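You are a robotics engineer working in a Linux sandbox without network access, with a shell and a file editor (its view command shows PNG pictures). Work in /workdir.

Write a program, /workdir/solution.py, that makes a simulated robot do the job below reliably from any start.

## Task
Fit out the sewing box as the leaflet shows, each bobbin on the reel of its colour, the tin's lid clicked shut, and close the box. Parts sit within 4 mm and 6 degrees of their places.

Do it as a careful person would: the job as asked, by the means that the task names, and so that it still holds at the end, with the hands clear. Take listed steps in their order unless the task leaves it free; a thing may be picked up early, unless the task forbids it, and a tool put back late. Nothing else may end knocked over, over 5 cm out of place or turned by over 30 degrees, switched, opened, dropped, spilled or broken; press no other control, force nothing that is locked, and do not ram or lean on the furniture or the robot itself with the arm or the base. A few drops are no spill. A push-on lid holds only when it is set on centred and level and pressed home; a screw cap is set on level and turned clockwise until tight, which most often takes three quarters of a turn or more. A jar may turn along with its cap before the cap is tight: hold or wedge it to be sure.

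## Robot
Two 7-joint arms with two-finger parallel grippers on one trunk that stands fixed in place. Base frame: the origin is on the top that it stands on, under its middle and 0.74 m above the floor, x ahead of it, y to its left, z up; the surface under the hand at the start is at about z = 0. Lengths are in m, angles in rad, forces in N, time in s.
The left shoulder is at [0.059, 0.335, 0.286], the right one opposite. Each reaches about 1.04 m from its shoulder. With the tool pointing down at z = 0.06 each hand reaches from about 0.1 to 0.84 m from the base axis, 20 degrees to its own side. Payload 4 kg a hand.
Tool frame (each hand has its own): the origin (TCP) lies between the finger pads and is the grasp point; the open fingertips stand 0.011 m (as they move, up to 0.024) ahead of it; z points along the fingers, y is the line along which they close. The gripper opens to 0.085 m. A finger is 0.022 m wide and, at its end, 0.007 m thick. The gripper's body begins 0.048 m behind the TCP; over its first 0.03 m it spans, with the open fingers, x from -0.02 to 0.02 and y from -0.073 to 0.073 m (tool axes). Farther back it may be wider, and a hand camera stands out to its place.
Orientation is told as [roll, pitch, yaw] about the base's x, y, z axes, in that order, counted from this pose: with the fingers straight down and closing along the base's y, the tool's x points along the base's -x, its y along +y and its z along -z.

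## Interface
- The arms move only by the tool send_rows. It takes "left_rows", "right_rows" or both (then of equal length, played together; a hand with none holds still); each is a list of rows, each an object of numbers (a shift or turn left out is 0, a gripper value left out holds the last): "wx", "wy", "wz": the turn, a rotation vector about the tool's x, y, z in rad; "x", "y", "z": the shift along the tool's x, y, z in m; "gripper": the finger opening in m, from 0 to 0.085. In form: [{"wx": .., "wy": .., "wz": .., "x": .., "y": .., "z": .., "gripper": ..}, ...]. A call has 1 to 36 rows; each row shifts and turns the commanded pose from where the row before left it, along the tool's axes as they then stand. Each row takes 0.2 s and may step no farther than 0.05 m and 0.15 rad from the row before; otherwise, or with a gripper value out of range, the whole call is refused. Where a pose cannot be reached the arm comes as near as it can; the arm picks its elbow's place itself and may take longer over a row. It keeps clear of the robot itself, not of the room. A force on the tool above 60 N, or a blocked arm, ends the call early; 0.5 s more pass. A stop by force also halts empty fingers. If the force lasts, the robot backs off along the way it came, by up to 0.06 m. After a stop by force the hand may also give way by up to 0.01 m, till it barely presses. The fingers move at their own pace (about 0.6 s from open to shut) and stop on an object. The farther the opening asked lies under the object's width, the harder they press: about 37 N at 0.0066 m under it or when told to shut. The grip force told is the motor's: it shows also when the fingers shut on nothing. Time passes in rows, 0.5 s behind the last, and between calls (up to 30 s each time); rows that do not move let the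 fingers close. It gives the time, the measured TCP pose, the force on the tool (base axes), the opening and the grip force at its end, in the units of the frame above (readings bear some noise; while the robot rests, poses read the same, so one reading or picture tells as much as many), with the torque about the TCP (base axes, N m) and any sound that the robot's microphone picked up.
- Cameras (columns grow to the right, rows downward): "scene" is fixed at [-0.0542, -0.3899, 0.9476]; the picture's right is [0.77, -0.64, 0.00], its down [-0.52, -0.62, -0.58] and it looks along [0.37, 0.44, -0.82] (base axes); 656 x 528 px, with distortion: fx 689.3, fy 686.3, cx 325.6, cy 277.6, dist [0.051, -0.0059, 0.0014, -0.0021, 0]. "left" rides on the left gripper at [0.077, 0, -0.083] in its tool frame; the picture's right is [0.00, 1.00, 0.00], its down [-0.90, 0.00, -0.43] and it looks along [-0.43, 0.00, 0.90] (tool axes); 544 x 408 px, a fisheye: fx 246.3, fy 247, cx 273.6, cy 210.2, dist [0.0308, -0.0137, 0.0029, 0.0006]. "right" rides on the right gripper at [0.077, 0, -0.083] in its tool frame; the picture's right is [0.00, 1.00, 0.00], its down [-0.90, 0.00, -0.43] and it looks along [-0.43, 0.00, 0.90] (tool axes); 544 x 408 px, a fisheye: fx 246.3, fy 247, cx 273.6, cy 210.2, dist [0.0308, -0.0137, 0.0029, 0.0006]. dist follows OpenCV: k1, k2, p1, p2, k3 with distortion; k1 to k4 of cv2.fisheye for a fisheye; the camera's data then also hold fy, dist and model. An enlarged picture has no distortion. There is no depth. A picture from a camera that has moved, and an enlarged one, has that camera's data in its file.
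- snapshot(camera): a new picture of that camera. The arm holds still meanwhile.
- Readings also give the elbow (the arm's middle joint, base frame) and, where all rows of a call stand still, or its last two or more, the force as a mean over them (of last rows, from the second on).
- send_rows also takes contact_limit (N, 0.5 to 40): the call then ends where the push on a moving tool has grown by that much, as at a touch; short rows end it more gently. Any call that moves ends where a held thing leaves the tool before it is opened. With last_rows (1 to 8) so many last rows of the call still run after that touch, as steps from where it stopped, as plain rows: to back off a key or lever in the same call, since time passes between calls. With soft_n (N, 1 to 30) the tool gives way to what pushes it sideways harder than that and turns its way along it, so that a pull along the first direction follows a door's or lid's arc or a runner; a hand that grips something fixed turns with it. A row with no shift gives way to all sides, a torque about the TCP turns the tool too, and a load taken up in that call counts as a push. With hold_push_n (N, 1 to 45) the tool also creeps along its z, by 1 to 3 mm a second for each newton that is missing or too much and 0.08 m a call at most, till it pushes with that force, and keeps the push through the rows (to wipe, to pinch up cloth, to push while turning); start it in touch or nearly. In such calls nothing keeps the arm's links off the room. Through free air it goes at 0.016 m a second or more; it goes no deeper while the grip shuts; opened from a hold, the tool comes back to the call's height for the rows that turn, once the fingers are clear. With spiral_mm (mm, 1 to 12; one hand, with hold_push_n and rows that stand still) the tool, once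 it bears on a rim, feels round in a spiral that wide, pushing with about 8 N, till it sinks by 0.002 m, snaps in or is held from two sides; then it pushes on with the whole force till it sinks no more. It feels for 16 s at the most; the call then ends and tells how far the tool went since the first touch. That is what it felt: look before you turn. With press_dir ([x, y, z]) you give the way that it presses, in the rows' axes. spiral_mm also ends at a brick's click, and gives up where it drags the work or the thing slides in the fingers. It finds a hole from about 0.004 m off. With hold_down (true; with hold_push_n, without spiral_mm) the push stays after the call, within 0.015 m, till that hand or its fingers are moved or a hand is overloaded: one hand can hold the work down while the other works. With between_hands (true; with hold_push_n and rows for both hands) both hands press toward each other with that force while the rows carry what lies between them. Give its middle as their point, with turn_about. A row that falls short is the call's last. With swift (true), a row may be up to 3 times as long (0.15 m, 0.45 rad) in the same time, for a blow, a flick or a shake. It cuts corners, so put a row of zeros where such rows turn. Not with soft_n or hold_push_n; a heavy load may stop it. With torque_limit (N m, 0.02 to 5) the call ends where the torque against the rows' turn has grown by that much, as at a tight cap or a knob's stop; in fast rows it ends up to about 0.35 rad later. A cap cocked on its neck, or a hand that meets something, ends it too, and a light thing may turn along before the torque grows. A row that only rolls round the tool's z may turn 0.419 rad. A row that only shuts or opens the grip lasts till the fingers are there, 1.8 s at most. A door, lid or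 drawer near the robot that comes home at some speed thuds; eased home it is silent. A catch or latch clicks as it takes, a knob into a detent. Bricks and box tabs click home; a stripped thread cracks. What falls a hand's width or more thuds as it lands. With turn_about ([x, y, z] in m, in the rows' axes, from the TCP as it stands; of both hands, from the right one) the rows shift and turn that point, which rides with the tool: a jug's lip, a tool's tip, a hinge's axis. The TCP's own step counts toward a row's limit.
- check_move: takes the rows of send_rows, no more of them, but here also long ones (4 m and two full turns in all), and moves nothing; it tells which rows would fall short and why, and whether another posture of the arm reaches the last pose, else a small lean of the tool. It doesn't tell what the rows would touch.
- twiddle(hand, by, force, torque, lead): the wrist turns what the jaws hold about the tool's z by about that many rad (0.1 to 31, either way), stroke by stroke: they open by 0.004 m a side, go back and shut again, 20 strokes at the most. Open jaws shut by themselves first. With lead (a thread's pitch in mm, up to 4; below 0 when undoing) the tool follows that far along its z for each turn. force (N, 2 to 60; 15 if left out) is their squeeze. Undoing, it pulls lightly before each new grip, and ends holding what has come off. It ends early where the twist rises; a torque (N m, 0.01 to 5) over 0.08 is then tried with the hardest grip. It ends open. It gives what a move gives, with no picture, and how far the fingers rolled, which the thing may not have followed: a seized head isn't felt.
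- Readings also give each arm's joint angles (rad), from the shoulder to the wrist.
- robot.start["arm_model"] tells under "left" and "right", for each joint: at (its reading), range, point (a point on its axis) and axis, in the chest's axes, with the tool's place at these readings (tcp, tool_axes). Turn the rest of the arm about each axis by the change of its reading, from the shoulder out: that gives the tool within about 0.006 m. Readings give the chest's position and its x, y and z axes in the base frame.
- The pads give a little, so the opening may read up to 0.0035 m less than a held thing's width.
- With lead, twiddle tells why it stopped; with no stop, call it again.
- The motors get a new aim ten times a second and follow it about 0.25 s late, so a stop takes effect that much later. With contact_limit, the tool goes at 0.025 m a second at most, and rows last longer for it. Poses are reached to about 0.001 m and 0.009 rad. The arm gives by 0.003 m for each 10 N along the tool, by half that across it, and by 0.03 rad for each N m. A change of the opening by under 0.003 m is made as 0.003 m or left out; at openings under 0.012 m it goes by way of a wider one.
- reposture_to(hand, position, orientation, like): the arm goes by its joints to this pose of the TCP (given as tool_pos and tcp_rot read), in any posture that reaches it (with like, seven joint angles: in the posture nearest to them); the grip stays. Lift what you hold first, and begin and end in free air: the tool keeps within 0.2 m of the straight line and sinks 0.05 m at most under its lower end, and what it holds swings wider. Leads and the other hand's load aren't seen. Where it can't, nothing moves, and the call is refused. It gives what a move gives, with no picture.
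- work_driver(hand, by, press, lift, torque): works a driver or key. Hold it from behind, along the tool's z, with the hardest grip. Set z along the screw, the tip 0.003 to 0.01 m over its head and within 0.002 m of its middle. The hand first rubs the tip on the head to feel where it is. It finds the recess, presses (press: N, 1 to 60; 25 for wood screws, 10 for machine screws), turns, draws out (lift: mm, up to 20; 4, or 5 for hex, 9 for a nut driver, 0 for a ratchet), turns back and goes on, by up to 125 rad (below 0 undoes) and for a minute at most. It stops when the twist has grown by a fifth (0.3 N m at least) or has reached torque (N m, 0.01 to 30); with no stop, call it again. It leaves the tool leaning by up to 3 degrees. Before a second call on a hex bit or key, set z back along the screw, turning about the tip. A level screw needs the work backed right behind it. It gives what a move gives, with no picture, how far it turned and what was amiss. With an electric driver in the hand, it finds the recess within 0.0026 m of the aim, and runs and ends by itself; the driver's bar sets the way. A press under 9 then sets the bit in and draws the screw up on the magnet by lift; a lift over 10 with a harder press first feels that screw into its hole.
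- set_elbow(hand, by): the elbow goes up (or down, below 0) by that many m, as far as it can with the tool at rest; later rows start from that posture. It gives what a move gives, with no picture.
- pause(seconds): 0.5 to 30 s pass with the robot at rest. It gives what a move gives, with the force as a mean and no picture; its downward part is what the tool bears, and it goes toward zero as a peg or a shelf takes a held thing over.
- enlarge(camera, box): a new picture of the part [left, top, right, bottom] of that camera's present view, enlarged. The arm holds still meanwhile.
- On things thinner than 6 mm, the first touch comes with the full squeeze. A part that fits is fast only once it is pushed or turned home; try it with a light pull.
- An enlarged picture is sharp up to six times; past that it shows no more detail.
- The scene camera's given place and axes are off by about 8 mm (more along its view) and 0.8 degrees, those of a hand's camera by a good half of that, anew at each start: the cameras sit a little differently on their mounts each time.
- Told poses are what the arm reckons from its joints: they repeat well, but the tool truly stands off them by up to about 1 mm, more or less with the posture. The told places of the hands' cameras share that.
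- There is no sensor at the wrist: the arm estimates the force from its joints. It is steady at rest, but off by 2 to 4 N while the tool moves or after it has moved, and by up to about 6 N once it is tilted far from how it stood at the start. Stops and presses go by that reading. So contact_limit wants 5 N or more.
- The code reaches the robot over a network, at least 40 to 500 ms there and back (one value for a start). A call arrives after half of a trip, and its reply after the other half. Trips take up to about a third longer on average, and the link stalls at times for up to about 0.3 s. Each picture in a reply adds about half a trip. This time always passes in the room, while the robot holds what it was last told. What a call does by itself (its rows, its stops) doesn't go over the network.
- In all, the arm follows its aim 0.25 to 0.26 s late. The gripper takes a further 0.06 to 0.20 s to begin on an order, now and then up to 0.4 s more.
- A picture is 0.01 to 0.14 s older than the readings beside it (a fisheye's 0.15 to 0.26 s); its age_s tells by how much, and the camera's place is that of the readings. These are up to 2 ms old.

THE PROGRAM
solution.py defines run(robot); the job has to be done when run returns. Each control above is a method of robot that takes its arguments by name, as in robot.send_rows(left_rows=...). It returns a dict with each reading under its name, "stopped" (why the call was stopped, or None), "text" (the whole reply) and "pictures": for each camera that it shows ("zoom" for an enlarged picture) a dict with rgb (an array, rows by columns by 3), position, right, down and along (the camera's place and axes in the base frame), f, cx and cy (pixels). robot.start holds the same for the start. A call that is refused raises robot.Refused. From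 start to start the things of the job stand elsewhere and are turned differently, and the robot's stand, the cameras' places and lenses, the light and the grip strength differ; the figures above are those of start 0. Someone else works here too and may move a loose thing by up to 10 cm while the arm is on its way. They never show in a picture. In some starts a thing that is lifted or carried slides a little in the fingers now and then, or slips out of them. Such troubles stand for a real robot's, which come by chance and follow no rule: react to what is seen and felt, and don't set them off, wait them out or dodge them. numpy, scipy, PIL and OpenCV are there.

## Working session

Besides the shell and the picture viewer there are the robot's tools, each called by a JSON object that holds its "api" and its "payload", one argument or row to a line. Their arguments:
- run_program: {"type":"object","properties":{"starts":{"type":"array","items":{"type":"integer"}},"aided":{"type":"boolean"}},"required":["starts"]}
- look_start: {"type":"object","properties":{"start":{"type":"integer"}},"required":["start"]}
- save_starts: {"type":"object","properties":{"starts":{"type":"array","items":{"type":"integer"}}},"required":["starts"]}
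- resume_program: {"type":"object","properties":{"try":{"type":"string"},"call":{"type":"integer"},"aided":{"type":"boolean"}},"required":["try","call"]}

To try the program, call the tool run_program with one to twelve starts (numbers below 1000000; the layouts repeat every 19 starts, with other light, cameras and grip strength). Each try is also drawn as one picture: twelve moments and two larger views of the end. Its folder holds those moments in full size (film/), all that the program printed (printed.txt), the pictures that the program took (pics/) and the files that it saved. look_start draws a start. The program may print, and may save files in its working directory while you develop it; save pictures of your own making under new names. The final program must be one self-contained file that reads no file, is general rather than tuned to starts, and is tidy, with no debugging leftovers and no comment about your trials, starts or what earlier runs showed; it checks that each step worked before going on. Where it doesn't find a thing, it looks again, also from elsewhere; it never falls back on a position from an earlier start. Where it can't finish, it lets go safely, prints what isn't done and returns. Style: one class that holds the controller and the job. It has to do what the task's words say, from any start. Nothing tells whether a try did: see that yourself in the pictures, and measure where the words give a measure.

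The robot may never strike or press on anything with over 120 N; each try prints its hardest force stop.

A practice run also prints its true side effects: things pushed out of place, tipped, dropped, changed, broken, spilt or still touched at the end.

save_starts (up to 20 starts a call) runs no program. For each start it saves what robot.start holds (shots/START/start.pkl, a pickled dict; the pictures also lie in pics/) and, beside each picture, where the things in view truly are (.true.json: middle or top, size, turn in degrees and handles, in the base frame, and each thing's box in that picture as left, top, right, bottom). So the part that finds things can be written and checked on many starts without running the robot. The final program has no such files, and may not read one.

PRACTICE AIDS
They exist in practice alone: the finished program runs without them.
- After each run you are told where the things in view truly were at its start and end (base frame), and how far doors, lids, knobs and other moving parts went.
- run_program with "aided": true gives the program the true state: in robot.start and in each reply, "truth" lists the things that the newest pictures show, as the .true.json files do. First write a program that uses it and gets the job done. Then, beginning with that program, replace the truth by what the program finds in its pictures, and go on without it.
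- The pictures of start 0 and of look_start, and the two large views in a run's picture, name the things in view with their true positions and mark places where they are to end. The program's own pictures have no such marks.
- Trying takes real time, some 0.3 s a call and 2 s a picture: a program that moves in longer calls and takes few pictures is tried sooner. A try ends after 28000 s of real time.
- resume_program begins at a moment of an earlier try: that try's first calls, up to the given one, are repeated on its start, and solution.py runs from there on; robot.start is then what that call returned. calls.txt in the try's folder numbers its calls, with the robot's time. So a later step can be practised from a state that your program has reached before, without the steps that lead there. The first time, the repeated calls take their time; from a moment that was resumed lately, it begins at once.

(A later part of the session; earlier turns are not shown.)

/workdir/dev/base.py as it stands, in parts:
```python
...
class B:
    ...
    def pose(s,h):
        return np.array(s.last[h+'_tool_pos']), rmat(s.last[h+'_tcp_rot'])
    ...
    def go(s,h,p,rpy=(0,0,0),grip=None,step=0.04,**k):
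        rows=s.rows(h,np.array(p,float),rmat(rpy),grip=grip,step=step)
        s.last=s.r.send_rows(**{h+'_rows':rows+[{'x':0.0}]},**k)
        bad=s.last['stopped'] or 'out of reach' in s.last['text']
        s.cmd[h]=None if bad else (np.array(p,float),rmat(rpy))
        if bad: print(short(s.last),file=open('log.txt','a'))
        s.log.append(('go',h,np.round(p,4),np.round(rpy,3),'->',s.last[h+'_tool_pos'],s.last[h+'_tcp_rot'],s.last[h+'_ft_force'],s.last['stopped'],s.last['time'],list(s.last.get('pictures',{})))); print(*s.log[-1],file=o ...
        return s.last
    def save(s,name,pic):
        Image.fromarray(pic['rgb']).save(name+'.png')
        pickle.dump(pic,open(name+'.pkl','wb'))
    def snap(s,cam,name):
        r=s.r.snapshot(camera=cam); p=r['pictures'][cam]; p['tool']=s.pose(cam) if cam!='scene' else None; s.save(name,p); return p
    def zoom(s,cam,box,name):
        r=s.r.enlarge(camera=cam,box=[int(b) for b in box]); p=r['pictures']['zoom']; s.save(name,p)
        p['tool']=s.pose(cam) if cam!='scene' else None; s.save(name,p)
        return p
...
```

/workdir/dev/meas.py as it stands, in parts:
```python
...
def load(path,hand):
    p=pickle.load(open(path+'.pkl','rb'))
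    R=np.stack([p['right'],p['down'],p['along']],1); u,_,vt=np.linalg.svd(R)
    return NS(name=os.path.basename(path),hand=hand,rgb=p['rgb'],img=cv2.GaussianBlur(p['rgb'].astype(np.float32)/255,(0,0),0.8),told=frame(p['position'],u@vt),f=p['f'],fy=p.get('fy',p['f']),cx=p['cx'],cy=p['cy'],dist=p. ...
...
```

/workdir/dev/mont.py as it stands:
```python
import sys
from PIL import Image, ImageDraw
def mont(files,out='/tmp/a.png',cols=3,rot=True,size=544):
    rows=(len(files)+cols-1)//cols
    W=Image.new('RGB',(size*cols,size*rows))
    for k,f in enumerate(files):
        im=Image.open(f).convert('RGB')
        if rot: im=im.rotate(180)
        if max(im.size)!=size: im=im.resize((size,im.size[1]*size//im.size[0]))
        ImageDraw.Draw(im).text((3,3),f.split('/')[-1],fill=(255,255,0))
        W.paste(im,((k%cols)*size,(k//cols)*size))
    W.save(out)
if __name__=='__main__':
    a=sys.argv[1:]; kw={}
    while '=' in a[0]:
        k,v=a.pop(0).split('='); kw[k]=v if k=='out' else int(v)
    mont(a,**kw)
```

View /tmp/a.png

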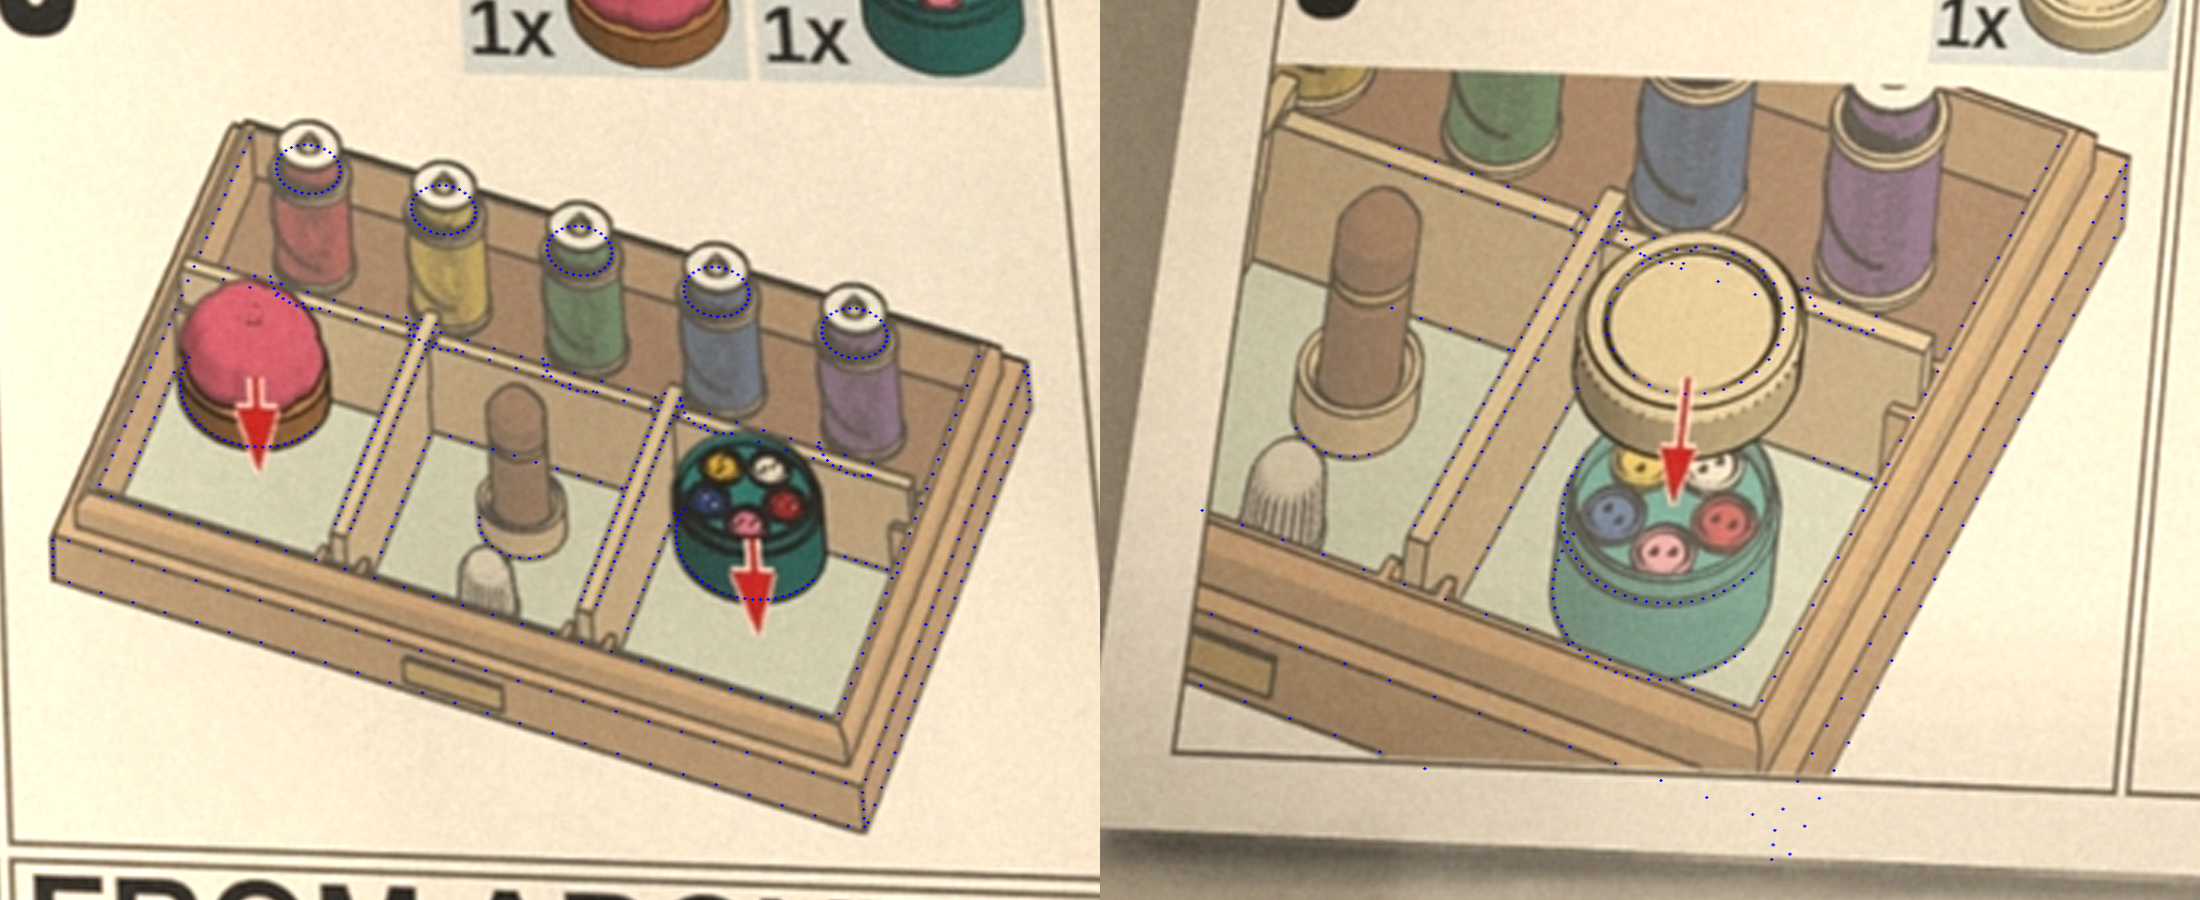

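```bash
cd /workdir
head -c 900 runs/006_start0/calls.txt; ls runs/006_start0/pics | head -5; cat runs/006_start0/pics/$(ls runs/006_start0/pics | grep zoom.json | head -1); echo; python3 - <<'E'
import pickle
s=pickle.load(open('shots/3/start.pkl','rb'))
print({k:type(v).__name__ for k,v in s.items()})
print(s['arm_model']['left'])
print({k:(v if k!='rgb' else 0) for k,v in s['pictures']['left'].items()})
E
python3 dev/mont.py cols=4 size=420 $(for i in 1 2 4 6 7 10 11 12 16 17; do ls shots/$i/pics/*_left.png shots/$i/pics/*_right.png; done) ; python3 - <<'E'
from PIL import Image
im=Image.open('/tmp/a.png'); o=Image.new('RGB',(1680,315*5))
for r in range(5): o.paste(im.crop((0,420*r,1680,420*r+315)),(0,315*r))
o.save('/tmp/a.png')
E
```

```text
1 1.4 s send_rows
2 3.0 s send_rows
3 5.8 s send_rows
4 9.2 s send_rows
5 9.3 s snapshot
6 9.7 s enlarge
7 10.5 s enlarge
8 11.1 s enlarge
9 11.8 s enlarge
10 12.3 s enlarge
11 13.1 s enlarge
12 16.0 s send_rows
13 16.1 s snapshot
14 16.4 s enlarge
15 16.9 s enlarge
16 17.5 s enlarge
17 18.1 s enlarge
18 21.6 s send_rows
19 21.7 s snapshot
20 22.0 s enlarge
21 25.0 s send_rows
22 25.1 s snapshot
23 25.4 s enlarge
24 26.0 s enlarge
25 26.6 s enlarge
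26 29.8 s send_rows
27 29.9 s snapshot
28 30.2 s enlarge
29 33.0 s send_rows
30 33.1 s snapshot
31 33.4 s enlarge
32 34.0 s enlarge
33 34.6 s enlarge
34 37.6 s send_rows
35 37.7 s snapshot
36 38.0 s enlarge
37 40.6 s send_rows
38 40.7 s snapshot
39 41.0 s enlarge
40 41.6 s enlarge
41 42.3 s enlarge
42 42.8 s enlarge
43 43.4 s enlarge
44 46.9 s send_rows
45 48.7 s send_rows
46 48.8 s snapshot
47 49.1 s enlarge
48 49.7 s enlarge
49 50.2 s enlarg000_left.json
000_left.png
000_right.json
000_right.png
000_scene.json
{"position": [0.2852, 0.1846, 0.3184], "right": [-0.0053, 1.0, 0.0022], "down": [0.9796, 0.0048, 0.2009], "along": [0.2009, 0.0032, -0.9796], "f": 430.2, "cx": 273.5, "cy": 396.9, "age_s": 0.232}
{'stopped': 'NoneType', 'text': 'str', 'time': 'float', 'left_tool_pos': 'list', 'left_tcp_rot': 'list', 'left_ft_force': 'list', 'left_wrist_torque': 'list', 'left_gripper_width': 'float', 'left_grip_force': 'float', 'left_joint angles': 'list', 'left_elbow': 'list', 'right_tool_pos': 'list', 'right_tcp_rot': 'list', 'right_ft_force': 'list', 'right_wrist_torque': 'list', 'right_gripper_width': 'float', 'right_grip_force': 'float', 'right_joint angles': 'list', 'right_elbow': 'list', 'chest position': 'list', 'chest axes': 'list', 'pictures': 'dict', 'arm_model': 'dict'}
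{'at': [-0.07435, 0.27157, -0.59079, 1.64969, 0.15795, 1.26676, 2.59461], 'range': [[-3.05433, 3.05433], [-2.19911, 2.19911], [-3.05433, 3.05433], [0.03491, 2.53073], [-3.05433, 3.05433], [-2.04204, 2.04204], [-3.05433, 3.05433]], 'point': [[0.06, 0.33, -0.1283], [0.0596, 0.3354, 0.0], [0.1154, 0.3459, 0.2027], [0.1687, 0.3446, 0.4063], [0.3357, 0.2356, 0.3452], [0.422, 0.1829, 0.3136], [0.4221, 0.1828, 0.1461]], 'axis': [[0.0, 0.0, -1.0], [-0.0743, 0.9972, 0.0], [0.2676, 0.0199, 0.9633], [0.4734, 0.8681, -0.1494], [0.8155, -0.496, -0.298], [0.5199, 0.8543, 0.0007], [0.0016, -0.0001, -1.0]], 'slides': [False, False, False, False, False, False, False], 'tcp': [0.4224, 0.1828, 0.0041], 'tool_axes': [[-1.0, -0.0003, -0.0016], [-0.0003, 1.0, -0.0001], [0.0016, -0.0001, -1.0]]}
{'position': array([0.3454, 0.1827, 0.3723]), 'right': array([-9.e-04,  1.e+00, -3.e-04]), 'down': array([0.9018, 0.001 , 0.4321]), 'along': array([ 0.4321,  0.    , -0.9018]), 'f': 246.3, 'cx': 273.6, 'cy': 210.2, 'fy': 247.0, 'dist': array([ 0.0308, -0.0137,  0.0029,  0.0006]), 'model': 'fisheye', 'age_s': 0.229, 'rgb': 0}
```

View /tmp/a.png

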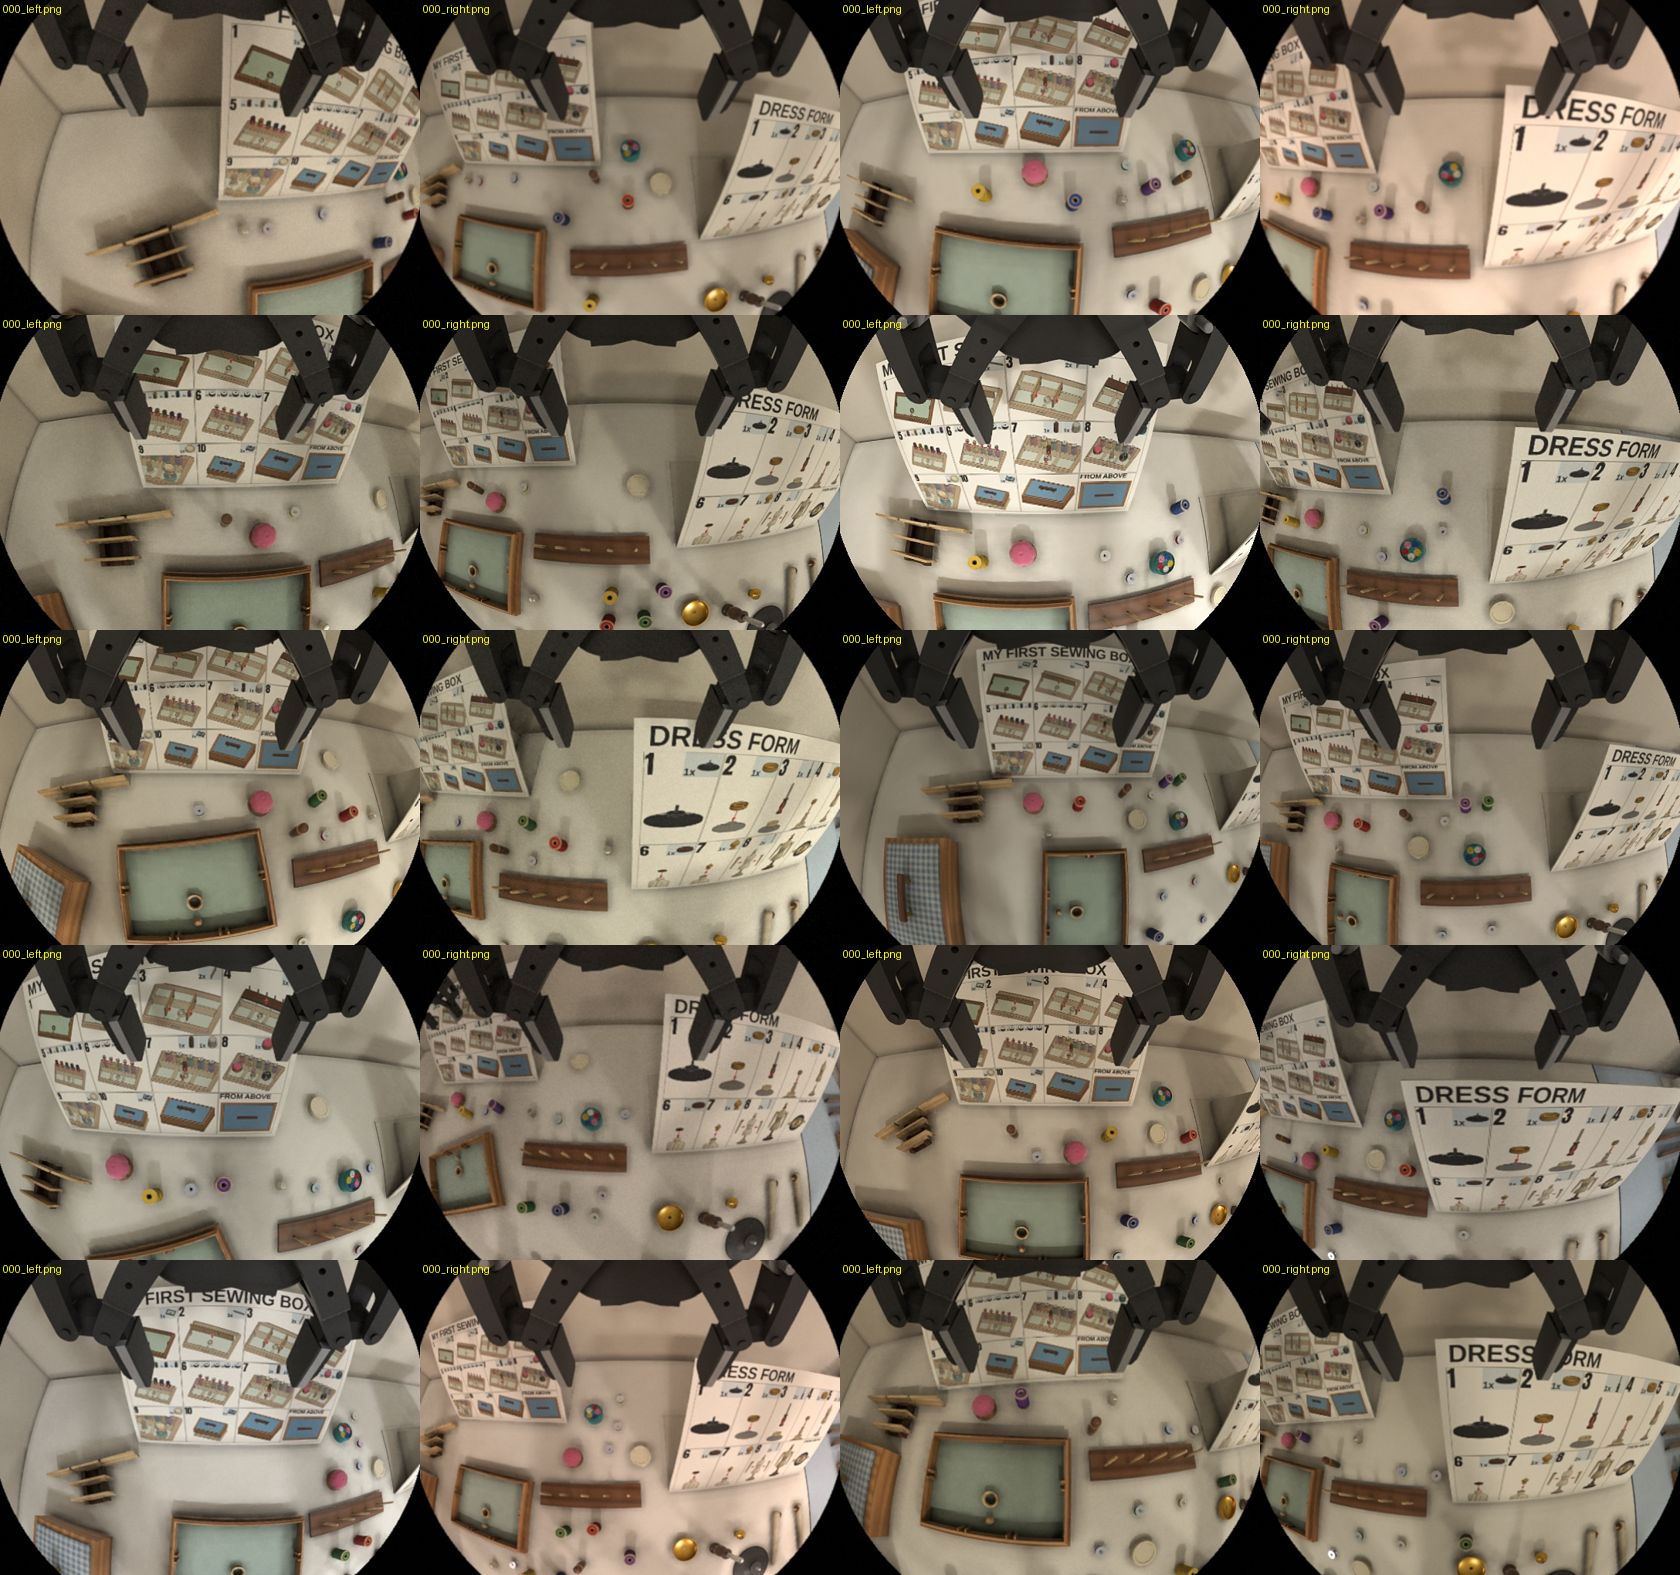

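```bash
cd /workdir; cat dev/base.py > solution.py; cat >> solution.py <<'E'
def run(robot):
    b=B(robot); Z=0.35
    def up(h):
        p,R=b.pose(h); b.go(h,[p[0],p[1],Z],b.last[h+'_tcp_rot'])
    def station(h,k,x,y,yaw):
        b.go(h,[x,y,Z],(0,0,yaw))
        b.snap(h,f'{h[0]}{k}'); b.zoom(h,[22,8,282,268],f'{h[0]}{k}a'); b.zoom(h,[262,8,522,268],f'{h[0]}{k}b')
    up('left'); up('right')
    b.go('left',[0.35,0.55,Z],(0,0,0.6))
    for k,s in enumerate([(0.48,-0.20,0),(0.48,0.10,0),(0.40,0.15,-1.57),(0.27,0.08,-3.0),(0.25,-0.22,-3.3),(0.48,-0.1,-1.7),(0.25,-0.08,0)]): station('right',k,*s)
    b.go('right',[0.30,-0.55,Z],(0,0,-0.6))
    for k,s in enumerate([(0.45,0.50,0.6),(0.33,0.60,2.4),(0.28,0.25,3.3),(0.42,0.35,1.57),(0.45,0.25,0),(0.25,0.10,0)]): station('left',k,*s)
    b.go('left',[0.4,0.1,Z],(0,0,1.5)); b.go('left',[0.35,0.0,0.2],(0,-0.6,3.14)); b.snap('left','mast')
E
```

```text
(no output)
```

{"api": "run_program", "payload": {
  "starts": [4,10,11,12]
}}

```text
start 4: the program ran to its end; ended at 76 s after 59 calls; force stops 0; side effects: none; picture: runs/007_start4/film.png
truly, at the start (base frame, m): sewing box middle [0.285, 0.185, 0.018], turned -90.0 degrees; long divider middle [0.455, 0.418, 0.026], turned -79.0 degrees; short divider middle [0.422, 0.412, 0.026], turned -79.0 degrees; short divider middle [0.389, 0.405, 0.026], turned -79.0 degrees; peg rail middle [0.354, -0.094, 0.034], turned -89.0 degrees; cotton reel middle [0.214, -0.135, 0.022], turned 177.0 degrees; full bobbin middle [0.141, 0.055, 0.006], turned 5.0 degrees; cotton reel middle [0.27, -0.14, 0.022], turned -154.0 degrees; full bobbin middle [0.48, 0.072, 0.006], turned 139.0 degrees; cotton reel middle [0.223, -0.2, 0.022], turned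 -35.0 degrees; full bobbin middle [0.175, -0.222, 0.006], turned 82.0 degrees; cotton reel middle [0.08, -0.136, 0.022], turned 62.0 degrees; full bobbin middle [0.132, -0.253, 0.006], turned -62.0 degrees; cotton reel middle [0.278, -0.235, 0.022], turned -178.0 degrees; full bobbin middle [0.1, 0.18, 0.006], turned -30.0 degrees; felt pincushion middle [0.438, 0.141, 0.018], turned -9.0 degrees
truly, at the end (base frame, m): sewing box middle [0.285, 0.185, 0.018], turned -90.0 degrees; long divider middle [0.455, 0.418, 0.026], turned -79.0 degrees; short divider middle [0.422, 0.412, 0.026], turned -79.0 degrees; short divider middle [0.389, 0.405, 0.026], turned -79.0 degrees; peg rail middle [0.354, -0.094, 0.034], turned -89.0 degrees; cotton reel middle [0.214, -0.135, 0.022], turned 177.0 degrees; full bobbin middle [0.141, 0.055, 0.006], turned 5.0 degrees; cotton reel middle [0.27, -0.14, 0.022], turned -154.0 degrees; full bobbin middle [0.48, 0.072, 0.006], turned 139.0 degrees; cotton reel middle [0.223, -0.2, 0.022], turned -35.0 degrees; full bobbin middle [0.175, -0.222, 0.006], turned 82.0 degrees; cotton reel middle [0.08, -0.136, 0.022], turned 62.0 degrees; full bobbin middle [0.132, -0.253, 0.006], turned -62.0 degrees; cotton reel middle [0.278, -0.235, 0.022], turned -178.0 degrees; full bobbin middle [0.1, 0.18, 0.006], turned -30.0 degrees; felt pincushion middle [0.438, 0.141, 0.018], turned -9.0 degrees

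start 10: the program ran to its end; ended at 73 s after 59 calls; force stops 0; side effects: none; picture: runs/007_start10/film.png
truly, at the start (base frame, m): sewing box middle [0.224, 0.161, 0.018], turned 179.0 degrees; long divider middle [0.497, 0.438, 0.026], turned -84.0 degrees; short divider middle [0.463, 0.435, 0.026], turned -84.0 degrees; short divider middle [0.429, 0.431, 0.026], turned -84.0 degrees; peg rail middle [0.322, -0.099, 0.034], turned -88.0 degrees; cotton reel middle [0.457, 0.168, 0.022], turned 74.0 degrees; full bobbin middle [0.24, -0.132, 0.006], turned 81.0 degrees; cotton reel middle [0.022, -0.199, 0.022], turned -129.0 degrees; full bobbin middle [0.479, -0.03, 0.006], turned 5.0 degrees; cotton reel middle [0.516, -0.126, 0.022], turned 110.0 degrees; full bobbin middle [0.083, -0.05, 0.006], turned -169.0 degrees; cotton reel middle [0.142, 0.007, 0.022], turned -112.0 degrees; full bobbin middle [0.225, -0.029, 0.006], turned -100.0 degrees; cotton reel middle [0.511, -0.076, 0.022], turned -86.0 degrees; full bobbin middle [0.126, -0.159, 0.006], turned -65.0 degrees; felt pincushion middle [0.464, 0.27, 0.018], turned 93.0 degrees
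truly, at the end (base frame, m): sewing box middle [0.224, 0.161, 0.018], turned 179.0 degrees; long divider middle [0.497, 0.438, 0.026], turned -84.0 degrees; short divider middle [0.463, 0.435, 0.026], turned -84.0 degrees; short divider middle [0.429, 0.431, 0.026], turned -84.0 degrees; peg rail middle [0.322, -0.099, 0.034], turned -88.0 degrees; cotton reel middle [0.457, 0.168, 0.022], turned 74.0 degrees; full bobbin middle [0.24, -0.132, 0.006], turned 81.0 degrees; cotton reel middle [0.022, -0.199, 0.022], turned -129.0 degrees; full bobbin middle [0.479, -0.03, 0.006], turned 5.0 degrees; cotton reel middle [0.516, -0.126, 0.022], turned 110.0 degrees; full bobbin middle [0.083, -0.05, 0.006], turned -169.0 degrees; cotton reel middle [0.142, 0.007, 0.022], turned -112.0 degrees; full bobbin middle [0.225, -0.029, 0.006], turned -100.0 degrees; cotton reel middle [0.511, -0.076, 0.022], turned -86.0 degrees; full bobbin middle [0.126, -0.159, 0.006], turned -65.0 degrees; felt pincushion middle [0.464, 0.27, 0.018], turned 93.0 degrees

start 11: the program ran to its end; ended at 97 s after 59 calls; force stops 0; side effects: none; picture: runs/007_start11/film.png
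truly, at the start (base frame, m): sewing box middle [0.253, 0.166, 0.018], turned 112.0 degrees; long divider middle [0.448, 0.433, 0.026], turned -95.0 degrees; short divider middle [0.414, 0.436, 0.026], turned -95.0 degrees; short divider middle [0.38, 0.44, 0.026], turned -95.0 degrees; peg rail middle [0.345, -0.145, 0.034], turned -90.0 degrees; cotton reel middle [0.068, -0.068, 0.022], turned -76.0 degrees; full bobbin middle [0.269, -0.215, 0.006], turned 113.0 degrees; cotton reel middle [0.431, 0.185, 0.022], turned -141.0 degrees; full bobbin middle [0.222, -0.2, 0.006], turned 175.0 degrees; cotton reel middle [0.228, -0.056, 0.022], turned -146.0 degrees; full bobbin middle [0.429, -0.105, 0.006], turned -79.0 degrees; cotton reel middle [0.235, -0.134, 0.022], turned -57.0 degrees; full bobbin middle [0.444, -0.26, 0.006], turned 1.0 degrees; cotton reel middle [0.452, 0.071, 0.022], turned 99.0 degrees; full bobbin middle [0.444, 0.123, 0.006], turned 26.0 degrees; felt pincushion middle [0.475, 0.254, 0.018], turned -97.0 degrees
truly, at the end (base frame, m): sewing box middle [0.253, 0.166, 0.018], turned 112.0 degrees; long divider middle [0.448, 0.433, 0.026], turned -95.0 degrees; short divider middle [0.414, 0.436, 0.026], turned -95.0 degrees; short divider middle [0.38, 0.44, 0.026], turned -95.0 degrees; peg rail middle [0.345, -0.145, 0.034], turned -90.0 degrees; cotton reel middle [0.068, -0.068, 0.022], turned -76.0 degrees; full bobbin middle [0.269, -0.215, 0.006], turned 113.0 degrees; cotton reel middle [0.431, 0.185, 0.022], turned -141.0 degrees; full bobbin middle [0.222, -0.2, 0.006], turned 175.0 degrees; cotton reel middle [0.228, -0.056, 0.022], turned -146.0 degrees; full bobbin middle [0.429, -0.105, 0.006], turned -79.0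 degrees; cotton reel middle [0.235, -0.134, 0.022], turned -57.0 degrees; full bobbin middle [0.444, -0.26, 0.006], turned 1.0 degrees; cotton reel middle [0.452, 0.071, 0.022], turned 99.0 degrees; full bobbin middle [0.444, 0.123, 0.006], turned 26.0 degrees; felt pincushion middle [0.475, 0.254, 0.018], turned -97.0 degrees

start 12: the program ran to its end; ended at 65 s after 59 calls; force stops 0; side effects: none; picture: runs/007_start12/film.png
truly, at the start (base frame, m): sewing box middle [0.285, 0.185, 0.018], turned -90.0 degrees; long divider middle [0.493, 0.479, 0.026], turned -60.0 degrees; short divider middle [0.464, 0.462, 0.026], turned -60.0 degrees; short divider middle [0.435, 0.445, 0.026], turned -60.0 degrees; peg rail middle [0.372, -0.128, 0.034], turned -91.0 degrees; cotton reel middle [0.44, -0.205, 0.022], turned 11.0 degrees; full bobbin middle [0.096, 0.262, 0.006], turned 35.0 degrees; cotton reel middle [0.46, 0.005, 0.022], turned -74.0 degrees; full bobbin middle [0.309, -0.321, 0.006], turned -36.0 degrees; cotton reel middle [0.193, -0.168, 0.022], turned -41.0 degrees; full bobbin middle [0.196, -0.007, 0.006], turned 13.0 degrees; cotton reel middle [0.276, -0.026, 0.022], turned -135.0 degrees; full bobbin middle [0.231, -0.214, 0.006], turned 9.0 degrees; cotton reel middle [0.084, 0.092, 0.022], turned -24.0 degrees; full bobbin middle [0.421, 0.156, 0.006], turned -57.0 degrees; felt pincushion middle [0.428, 0.078, 0.018], turned -90.0 degrees
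truly, at the end (base frame, m): sewing box middle [0.285, 0.185, 0.018], turned -90.0 degrees; long divider middle [0.493, 0.479, 0.026], turned -60.0 degrees; short divider middle [0.464, 0.462, 0.026], turned -60.0 degrees; short divider middle [0.435, 0.445, 0.026], turned -60.0 degrees; peg rail middle [0.372, -0.128, 0.034], turned -91.0 degrees; cotton reel middle [0.44, -0.205, 0.022], turned 11.0 degrees; full bobbin middle [0.096, 0.262, 0.006], turned 35.0 degrees; cotton reel middle [0.46, 0.005, 0.022], turned -74.0 degrees; full bobbin middle [0.309, -0.321, 0.006], turned -36.0 degrees; cotton reel middle [0.193, -0.168, 0.022], turned -41.0 degrees; full bobbin middle [0.196, -0.007, 0.006], turned 13.0 degrees; cotton reel middle [0.276, -0.026, 0.022], turned -135.0 degrees; full bobbin middle [0.231, -0.214, 0.006], turned 9.0 degrees; cotton reel middle [0.084, 0.092, 0.022], turned -24.0 degrees; full bobbin middle [0.421, 0.156, 0.006], turned -57.0 degrees; felt pincushion middle [0.428, 0.078, 0.018], turned -90.0 degrees
```

```bash
cd /workdir; grep -v "^go" runs/007_start*/log.txt | cut -c1-300; python3 dev/mont.py cols=4 size=450 runs/007_start10/{r,l}[0-9].png runs/007_start10/mast.png runs/007_start4/mast.png runs/007_start12/mast.png; python3 - <<'E'
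from PIL import Image
im=Image.open('/tmp/a.png'); o=Image.new('RGB',(1800,338*4))
for r in range(4): o.paste(im.crop((0,450*r,1800,450*r+338)),(0,338*r))
o.save('/tmp/a.png')
E
```

```text
runs/007_start11/log.txt:right hand out of reach, approached as far as the arm can: row 4 (row 4: joint 1 at its end (1 is at the shoulder); short by 0.011 m and 0.0 rad) | right joints allow a turn about the tool's z of: [5.061, -1.047]
runs/007_start11/log.txt:right hand out of reach, approached as far as the arm can: row 1 (row 1: joint 1 at its end (1 is at the shoulder); short by 0.015 m and 0.087 rad) | right joints allow a turn about the tool's z of: [5.061, -1.047]
runs/007_start11/log.txt:right hand out of reach, approached as far as the arm can: row 2 (row 2: joint 1 at its end (1 is at the shoulder); short by 0.007 m and 0.052 rad) | right joints allow a turn about the tool's z of: [4.887, -1.396]
runs/007_start12/log.txt:right hand out of reach, approached as far as the arm can: row 5 (row 5: joint 6, 7 at its end (1 is at the shoulder); short by 0.011 m and 0.0 rad) | right joints allow a turn about the tool's z of: [0.0, -6.283]
runs/007_start12/log.txt:right hand out of reach, approached as far as the arm can: row 1 (row 1: joint 6, 7 at its end (1 is at the shoulder); short by 0.013 m and 0.105 rad) | right joints allow a turn about the tool's z of: [0.0, -6.283]
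runs/007_start12/log.txt:right hand out of reach, approached as far as the arm can: row 1 (row 1: joint 6, 7 at its end (1 is at the shoulder); short by 0.008 m and 0.105 rad) | right joints allow a turn about the tool's z of: [0.0, -6.283]
```

View /tmp/a.png

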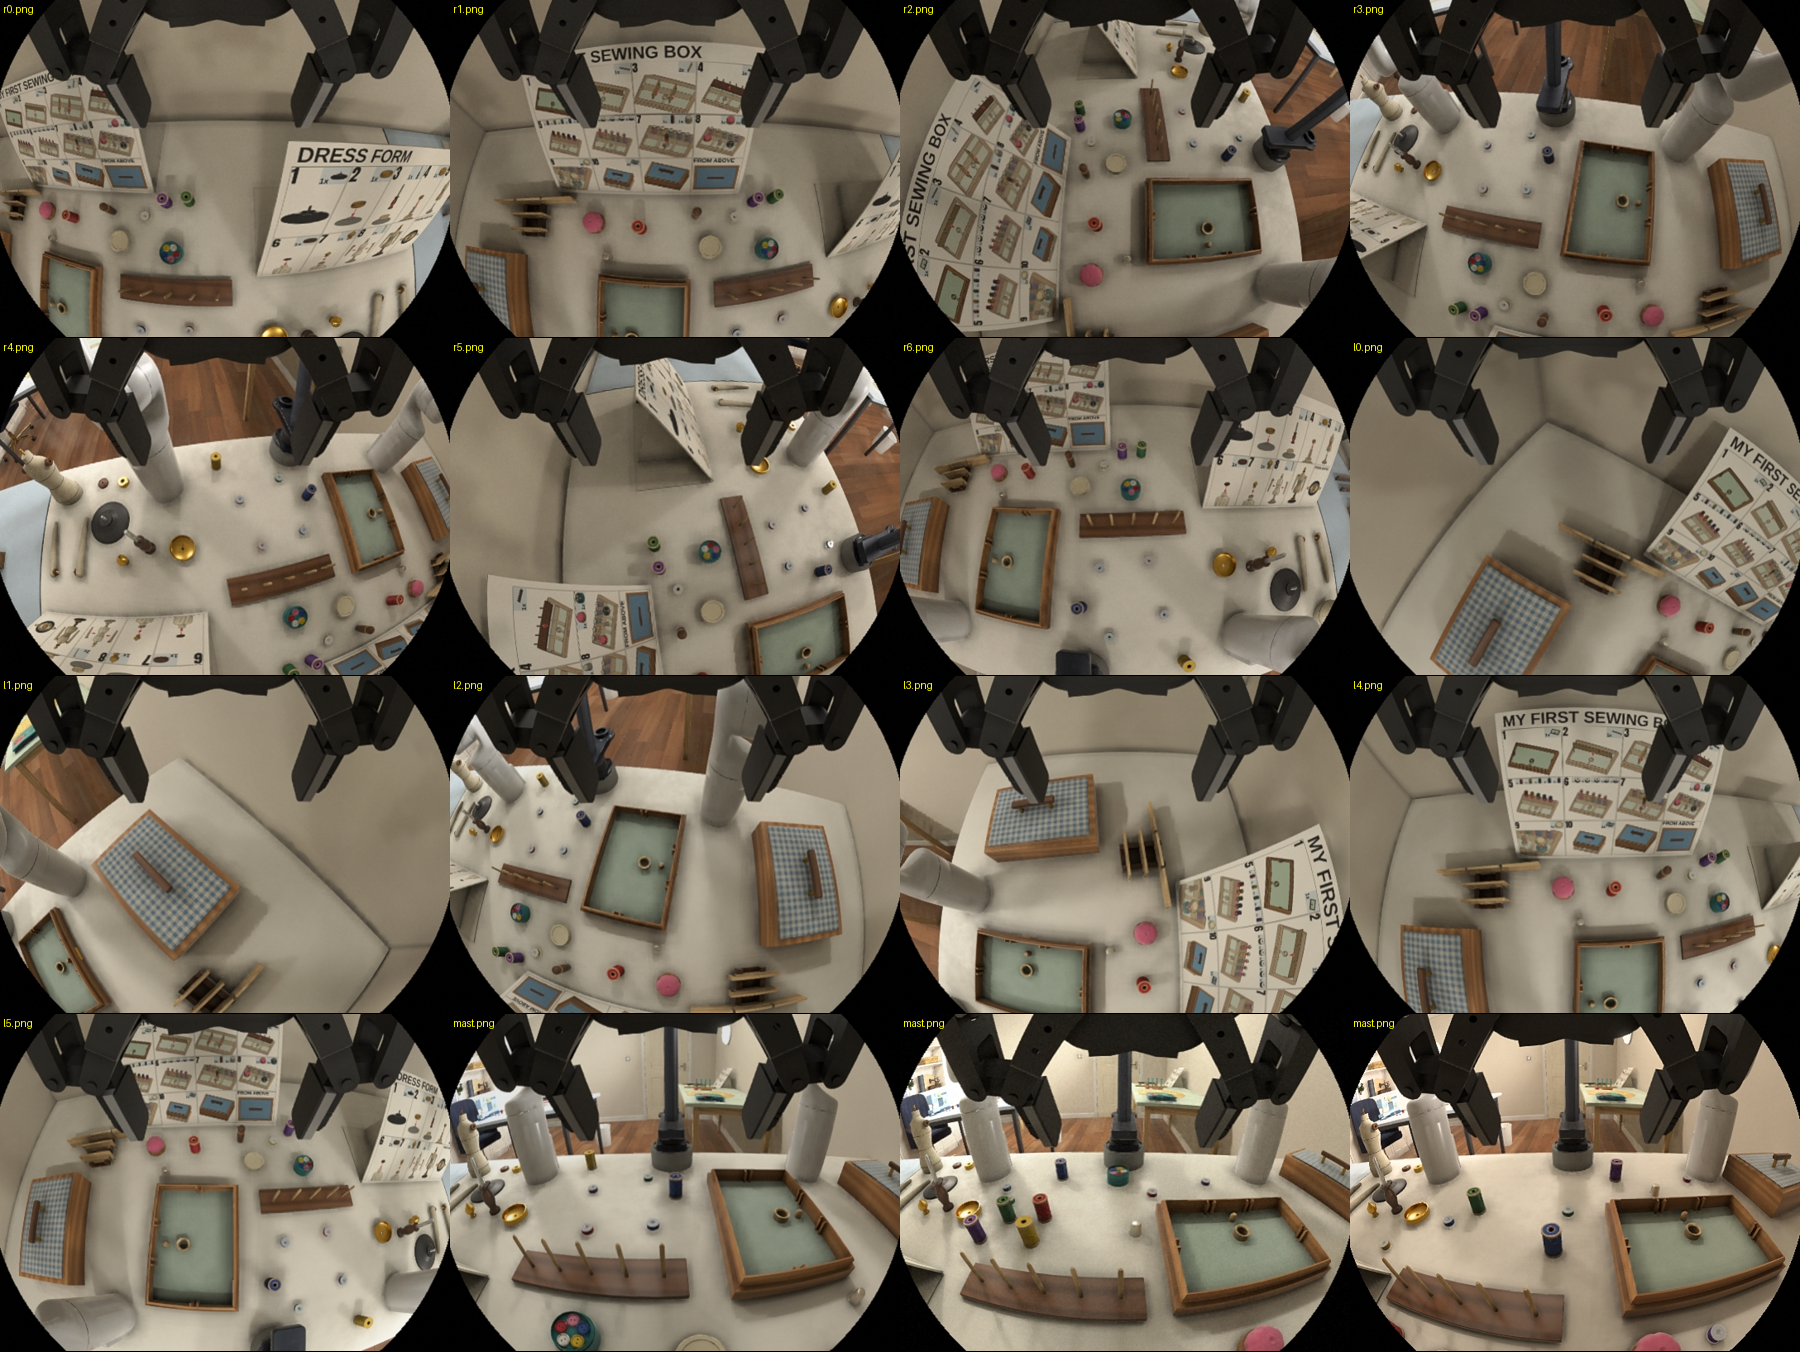

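```bash
cd /workdir; python3 - <<'E'
import pickle,numpy as np
for i in range(19):
    s=pickle.load(open(f'shots/{i}/start.pkl','rb'))
    print(i,np.round(s['left_tool_pos'],2).tolist(),np.round(s['left_joint angles'],1).tolist(),np.round(s['right_tool_pos'],2).tolist(),np.round(s['right_joint angles'],1).tolist(),np.round(s['left_tcp_rot'][2],2),np.round(s['right_tcp_rot'][2],2))
print(s['arm_model']['right'])
E
cat runs/007_start11/log.txt | cut -c1-200 | head -14
```

```text
0 [0.51, 0.19, 0.25] [-0.2, 0.5, -0.7, 1.5, 0.4, 1.3, 2.5] [0.51, -0.19, 0.25] [-0.2, 0.6, -0.9, 1.5, 0.4, 1.3, 2.5] 0.0 0.0
1 [0.54, 0.37, 0.26] [0.5, 0.6, 1.1, 1.5, -0.5, 1.4, -2.6] [0.44, -0.12, 0.32] [0.0, 0.4, -0.7, 1.4, 0.2, 1.4, 2.4] -0.0 0.0
2 [0.45, 0.11, 0.26] [0.2, 0.4, -0.5, 1.5, 0.2, 1.2, 2.4] [0.49, -0.24, 0.28] [-0.5, 0.5, -1.1, 1.5, 0.5, 1.4, 2.5] 0.0 -0.0
3 [0.42, 0.18, 0.29] [-0.1, 0.3, -0.6, 1.6, 0.2, 1.3, 2.6] [0.49, -0.24, 0.3] [-0.5, 0.5, -1.1, 1.5, 0.5, 1.4, 2.5] 0.0 -0.0
4 [0.49, 0.24, 0.26] [-0.2, 0.4, -0.6, 1.6, 0.2, 1.2, 2.7] [0.43, -0.18, 0.3] [-0.2, 0.3, -0.8, 1.6, 0.2, 1.3, 2.5] 0.0 -0.0
5 [0.43, 0.17, 0.32] [-0.1, 0.3, -0.7, 1.5, 0.2, 1.4, 2.5] [0.43, -0.16, 0.34] [-0.1, 0.3, -0.8, 1.5, 0.2, 1.4, 2.5] 0.0 0.0
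6 [0.54, 0.09, 0.27] [0.2, 0.6, -0.6, 1.2, 0.3, 1.4, 2.4] [0.49, -0.23, 0.3] [-0.4, 0.5, -1.0, 1.4, 0.4, 1.4, 2.5] -0.0 0.0
7 [0.43, 0.17, 0.27] [-0.1, 0.3, -0.7, 1.7, 0.2, 1.2, 2.5] [0.47, -0.27, 0.29] [-0.6, 0.7, -1.4, 1.5, 0.6, 1.5, 2.4] 0.0 -0.0
8 [0.44, 0.13, 0.28] [-0.0, 0.4, -0.7, 1.5, 0.3, 1.3, 2.4] [0.37, -0.27, 0.34] [2.1, -0.5, 1.3, 1.8, 0.5, 1.6, 2.3] 0.0 -0.0
9 [0.46, 0.42, 0.31] [0.6, 0.5, 1.3, 1.6, -0.5, 1.5, -2.4] [0.54, -0.09, 0.25] [0.2, 0.6, -0.5, 1.2, 0.3, 1.3, 2.4] 0.0 -0.0
10 [0.39, 0.24, 0.35] [2.3, -0.6, 1.4, 1.7, 0.5, 1.6, 2.2] [0.45, -0.08, 0.34] [0.3, 0.4, -0.4, 1.3, 0.2, 1.5, 2.4] 0.0 0.0
11 [0.54, 0.09, 0.26] [0.2, 0.6, -0.5, 1.2, 0.3, 1.4, 2.5] [0.37, -0.27, 0.32] [2.1, -0.6, 1.3, 1.8, 0.5, 1.5, 2.2] 0.0 0.0
12 [0.44, 0.13, 0.32] [-0.1, 0.4, -0.8, 1.4, 0.3, 1.4, 2.4] [0.5, -0.34, 0.32] [0.7, 0.4, 1.1, 1.5, -0.4, 1.5, -2.7] 0.0 0.0
13 [0.42, 0.18, 0.29] [-0.2, 0.3, -0.8, 1.6, 0.2, 1.3, 2.5] [0.51, -0.2, 0.25] [-0.2, 0.6, -0.9, 1.5, 0.4, 1.3, 2.5] 0.0 0.0
14 [0.52, 0.27, 0.3] [-0.6, 0.7, -1.3, 1.4, 0.7, 1.6, 2.4] [0.44, -0.13, 0.33] [0.0, 0.4, -0.7, 1.4, 0.2, 1.5, 2.4] 0.0 0.0
15 [0.49, 0.24, 0.25] [-0.5, 0.7, -1.3, 1.6, 0.7, 1.4, 2.3] [0.42, -0.19, 0.34] [-0.4, 0.3, -1.0, 1.5, 0.3, 1.4, 2.5] 0.0 0.0
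16 [0.49, 0.24, 0.32] [-0.5, 0.6, -1.2, 1.4, 0.5, 1.5, 2.4] [0.42, -0.19, 0.35] [-0.3, 0.3, -1.0, 1.5, 0.3, 1.5, 2.5] 0.0 -0.0
17 [0.38, 0.0, 0.26] [0.8, 0.4, -0.1, 1.5, 0.0, 1.2, 2.3] [0.44, -0.4, 0.31] [0.7, 0.3, 1.1, 1.7, -0.3, 1.4, -2.7] 0.0 -0.0
18 [0.44, 0.13, 0.25] [0.1, 0.4, -0.6, 1.6, 0.2, 1.2, 2.4] [0.47, -0.27, 0.31] [-0.6, 0.6, -1.4, 1.5, 0.6, 1.5, 2.4] 0.0 -0.0
{'at': [-0.63827, 0.61488, -1.37514, 1.50378, 0.60319, 1.51233, 2.40681], 'range': [[-3.05433, 3.05433], [-2.19911, 2.19911], [-3.05433, 3.05433], [0.03491, 2.53073], [-3.05433, 3.05433], [-2.04204, 2.04204], [-3.05433, 3.05433]], 'point': [[0.06, -0.33, -0.1283], [0.0568, -0.3343, 0.0], [0.1505, -0.4118, 0.1719], [0.2446, -0.48, 0.3473], [0.3957, -0.3366, 0.339], [0.4742, -0.2657, 0.3329], [0.4742, -0.2655, 0.1655]], 'axis': [[0.0, 0.0, 1.0], [0.5959, 0.8031, 0.0], [-0.4633, 0.3438, -0.8168], [-0.5277, 0.6335, 0.5659], [-0.7414, -0.6686, 0.0572], [-0.6697, 0.7426, -0.0005], [-0.0012, -0.0004, 1.0]], 'slides': [False, False, False, False, False, False, False], 'tcp': [0.4744, -0.2654, 0.0234], 'tool_axes': [[-1.0, 0.0009, -0.0012], [0.0009, 1.0, 0.0004], [0.0012, 0.0004, -1.0]]}
go left [0.5356 0.0936 0.35  ] [0. 0. 0.] -> [0.5354, 0.0939, 0.3504] [0.0, -0.002, 0.0] [-0.6, 0.3, 1.1] None 1.6 []
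go right [ 0.3748 -0.2652  0.35  ] [ 0.002 -0.002  0.   ] -> [0.375, -0.2653, 0.35] [0.004, -0.002, 0.0] [-1.4, -0.9, -1.8] None 2.9 []
go left [0.35 0.55 0.35] [0.  0.  0.6] -> [0.3499, 0.5503, 0.3499] [-0.002, -0.002, 0.595] [0.3, -1.2, 1.3] None 6.9 []
go right [ 0.48 -0.2   0.35] [0 0 0] -> [0.4804, -0.1997, 0.35] [0.002, 0.0, 0.0] [-1.7, -0.2, -0.6] None 8.8 []
right hand out of reach, approached as far as the arm can: row 4 (row 4: joint 1 at its end (1 is at the shoulder); short by 0.011 m and 0.0 rad) | right joints allow a turn about the tool's z of: [5.
go right [0.48 0.1  0.35] [0 0 0] -> [0.4802, -0.061, 0.3495] [0.007, 0.002, -0.002] [-0.8, 0.9, -0.2] None 14.2 []
right hand out of reach, approached as far as the arm can: row 1 (row 1: joint 1 at its end (1 is at the shoulder); short by 0.015 m and 0.087 rad) | right joints allow a turn about the tool's z of: [
go right [0.4  0.15 0.35] [ 0.    0.   -1.57] -> [0.4804, -0.0602, 0.3505] [0.005, -0.007, -0.019] [-1.0, -0.6, 0.4] None 18.3 []
right hand out of reach, approached as far as the arm can: row 2 (row 2: joint 1 at its end (1 is at the shoulder); short by 0.007 m and 0.052 rad) | right joints allow a turn about the tool's z of: [
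go right [0.27 0.08 0.35] [ 0.  0. -3.] -> [0.4689, -0.053, 0.3514] [0.019, -0.009, -0.201] [-0.1, -0.3, -0.1] None 22.9 []
go right [ 0.25 -0.22  0.35] [ 0.   0.  -3.3] -> [0.2494, -0.2195, 0.3506] [-0.003, 0.0, 2.975] [0.1, -0.8, -0.7] None 32.3 []
go right [ 0.48 -0.1   0.35] [ 0.   0.  -1.7] -> [0.4793, -0.0998, 0.35] [-0.007, 0.003, -1.7] [-0.2, -1.6, -1.7] None 39.3 []
go right [ 0.25 -0.08  0.35] [0 0 0] -> [0.2495, -0.0794, 0.3506] [0.002, 0.0, -0.005] [0.8, 1.9, -0.7] None 46.4 []
go right [ 0.3  -0.55  0.35] [ 0.   0.  -0.6] -> [0.2976, -0.5498, 0.3489] [-0.004, 0.005, -0.602] [0.9, 0.0, -0.5] None 53.0 []
```

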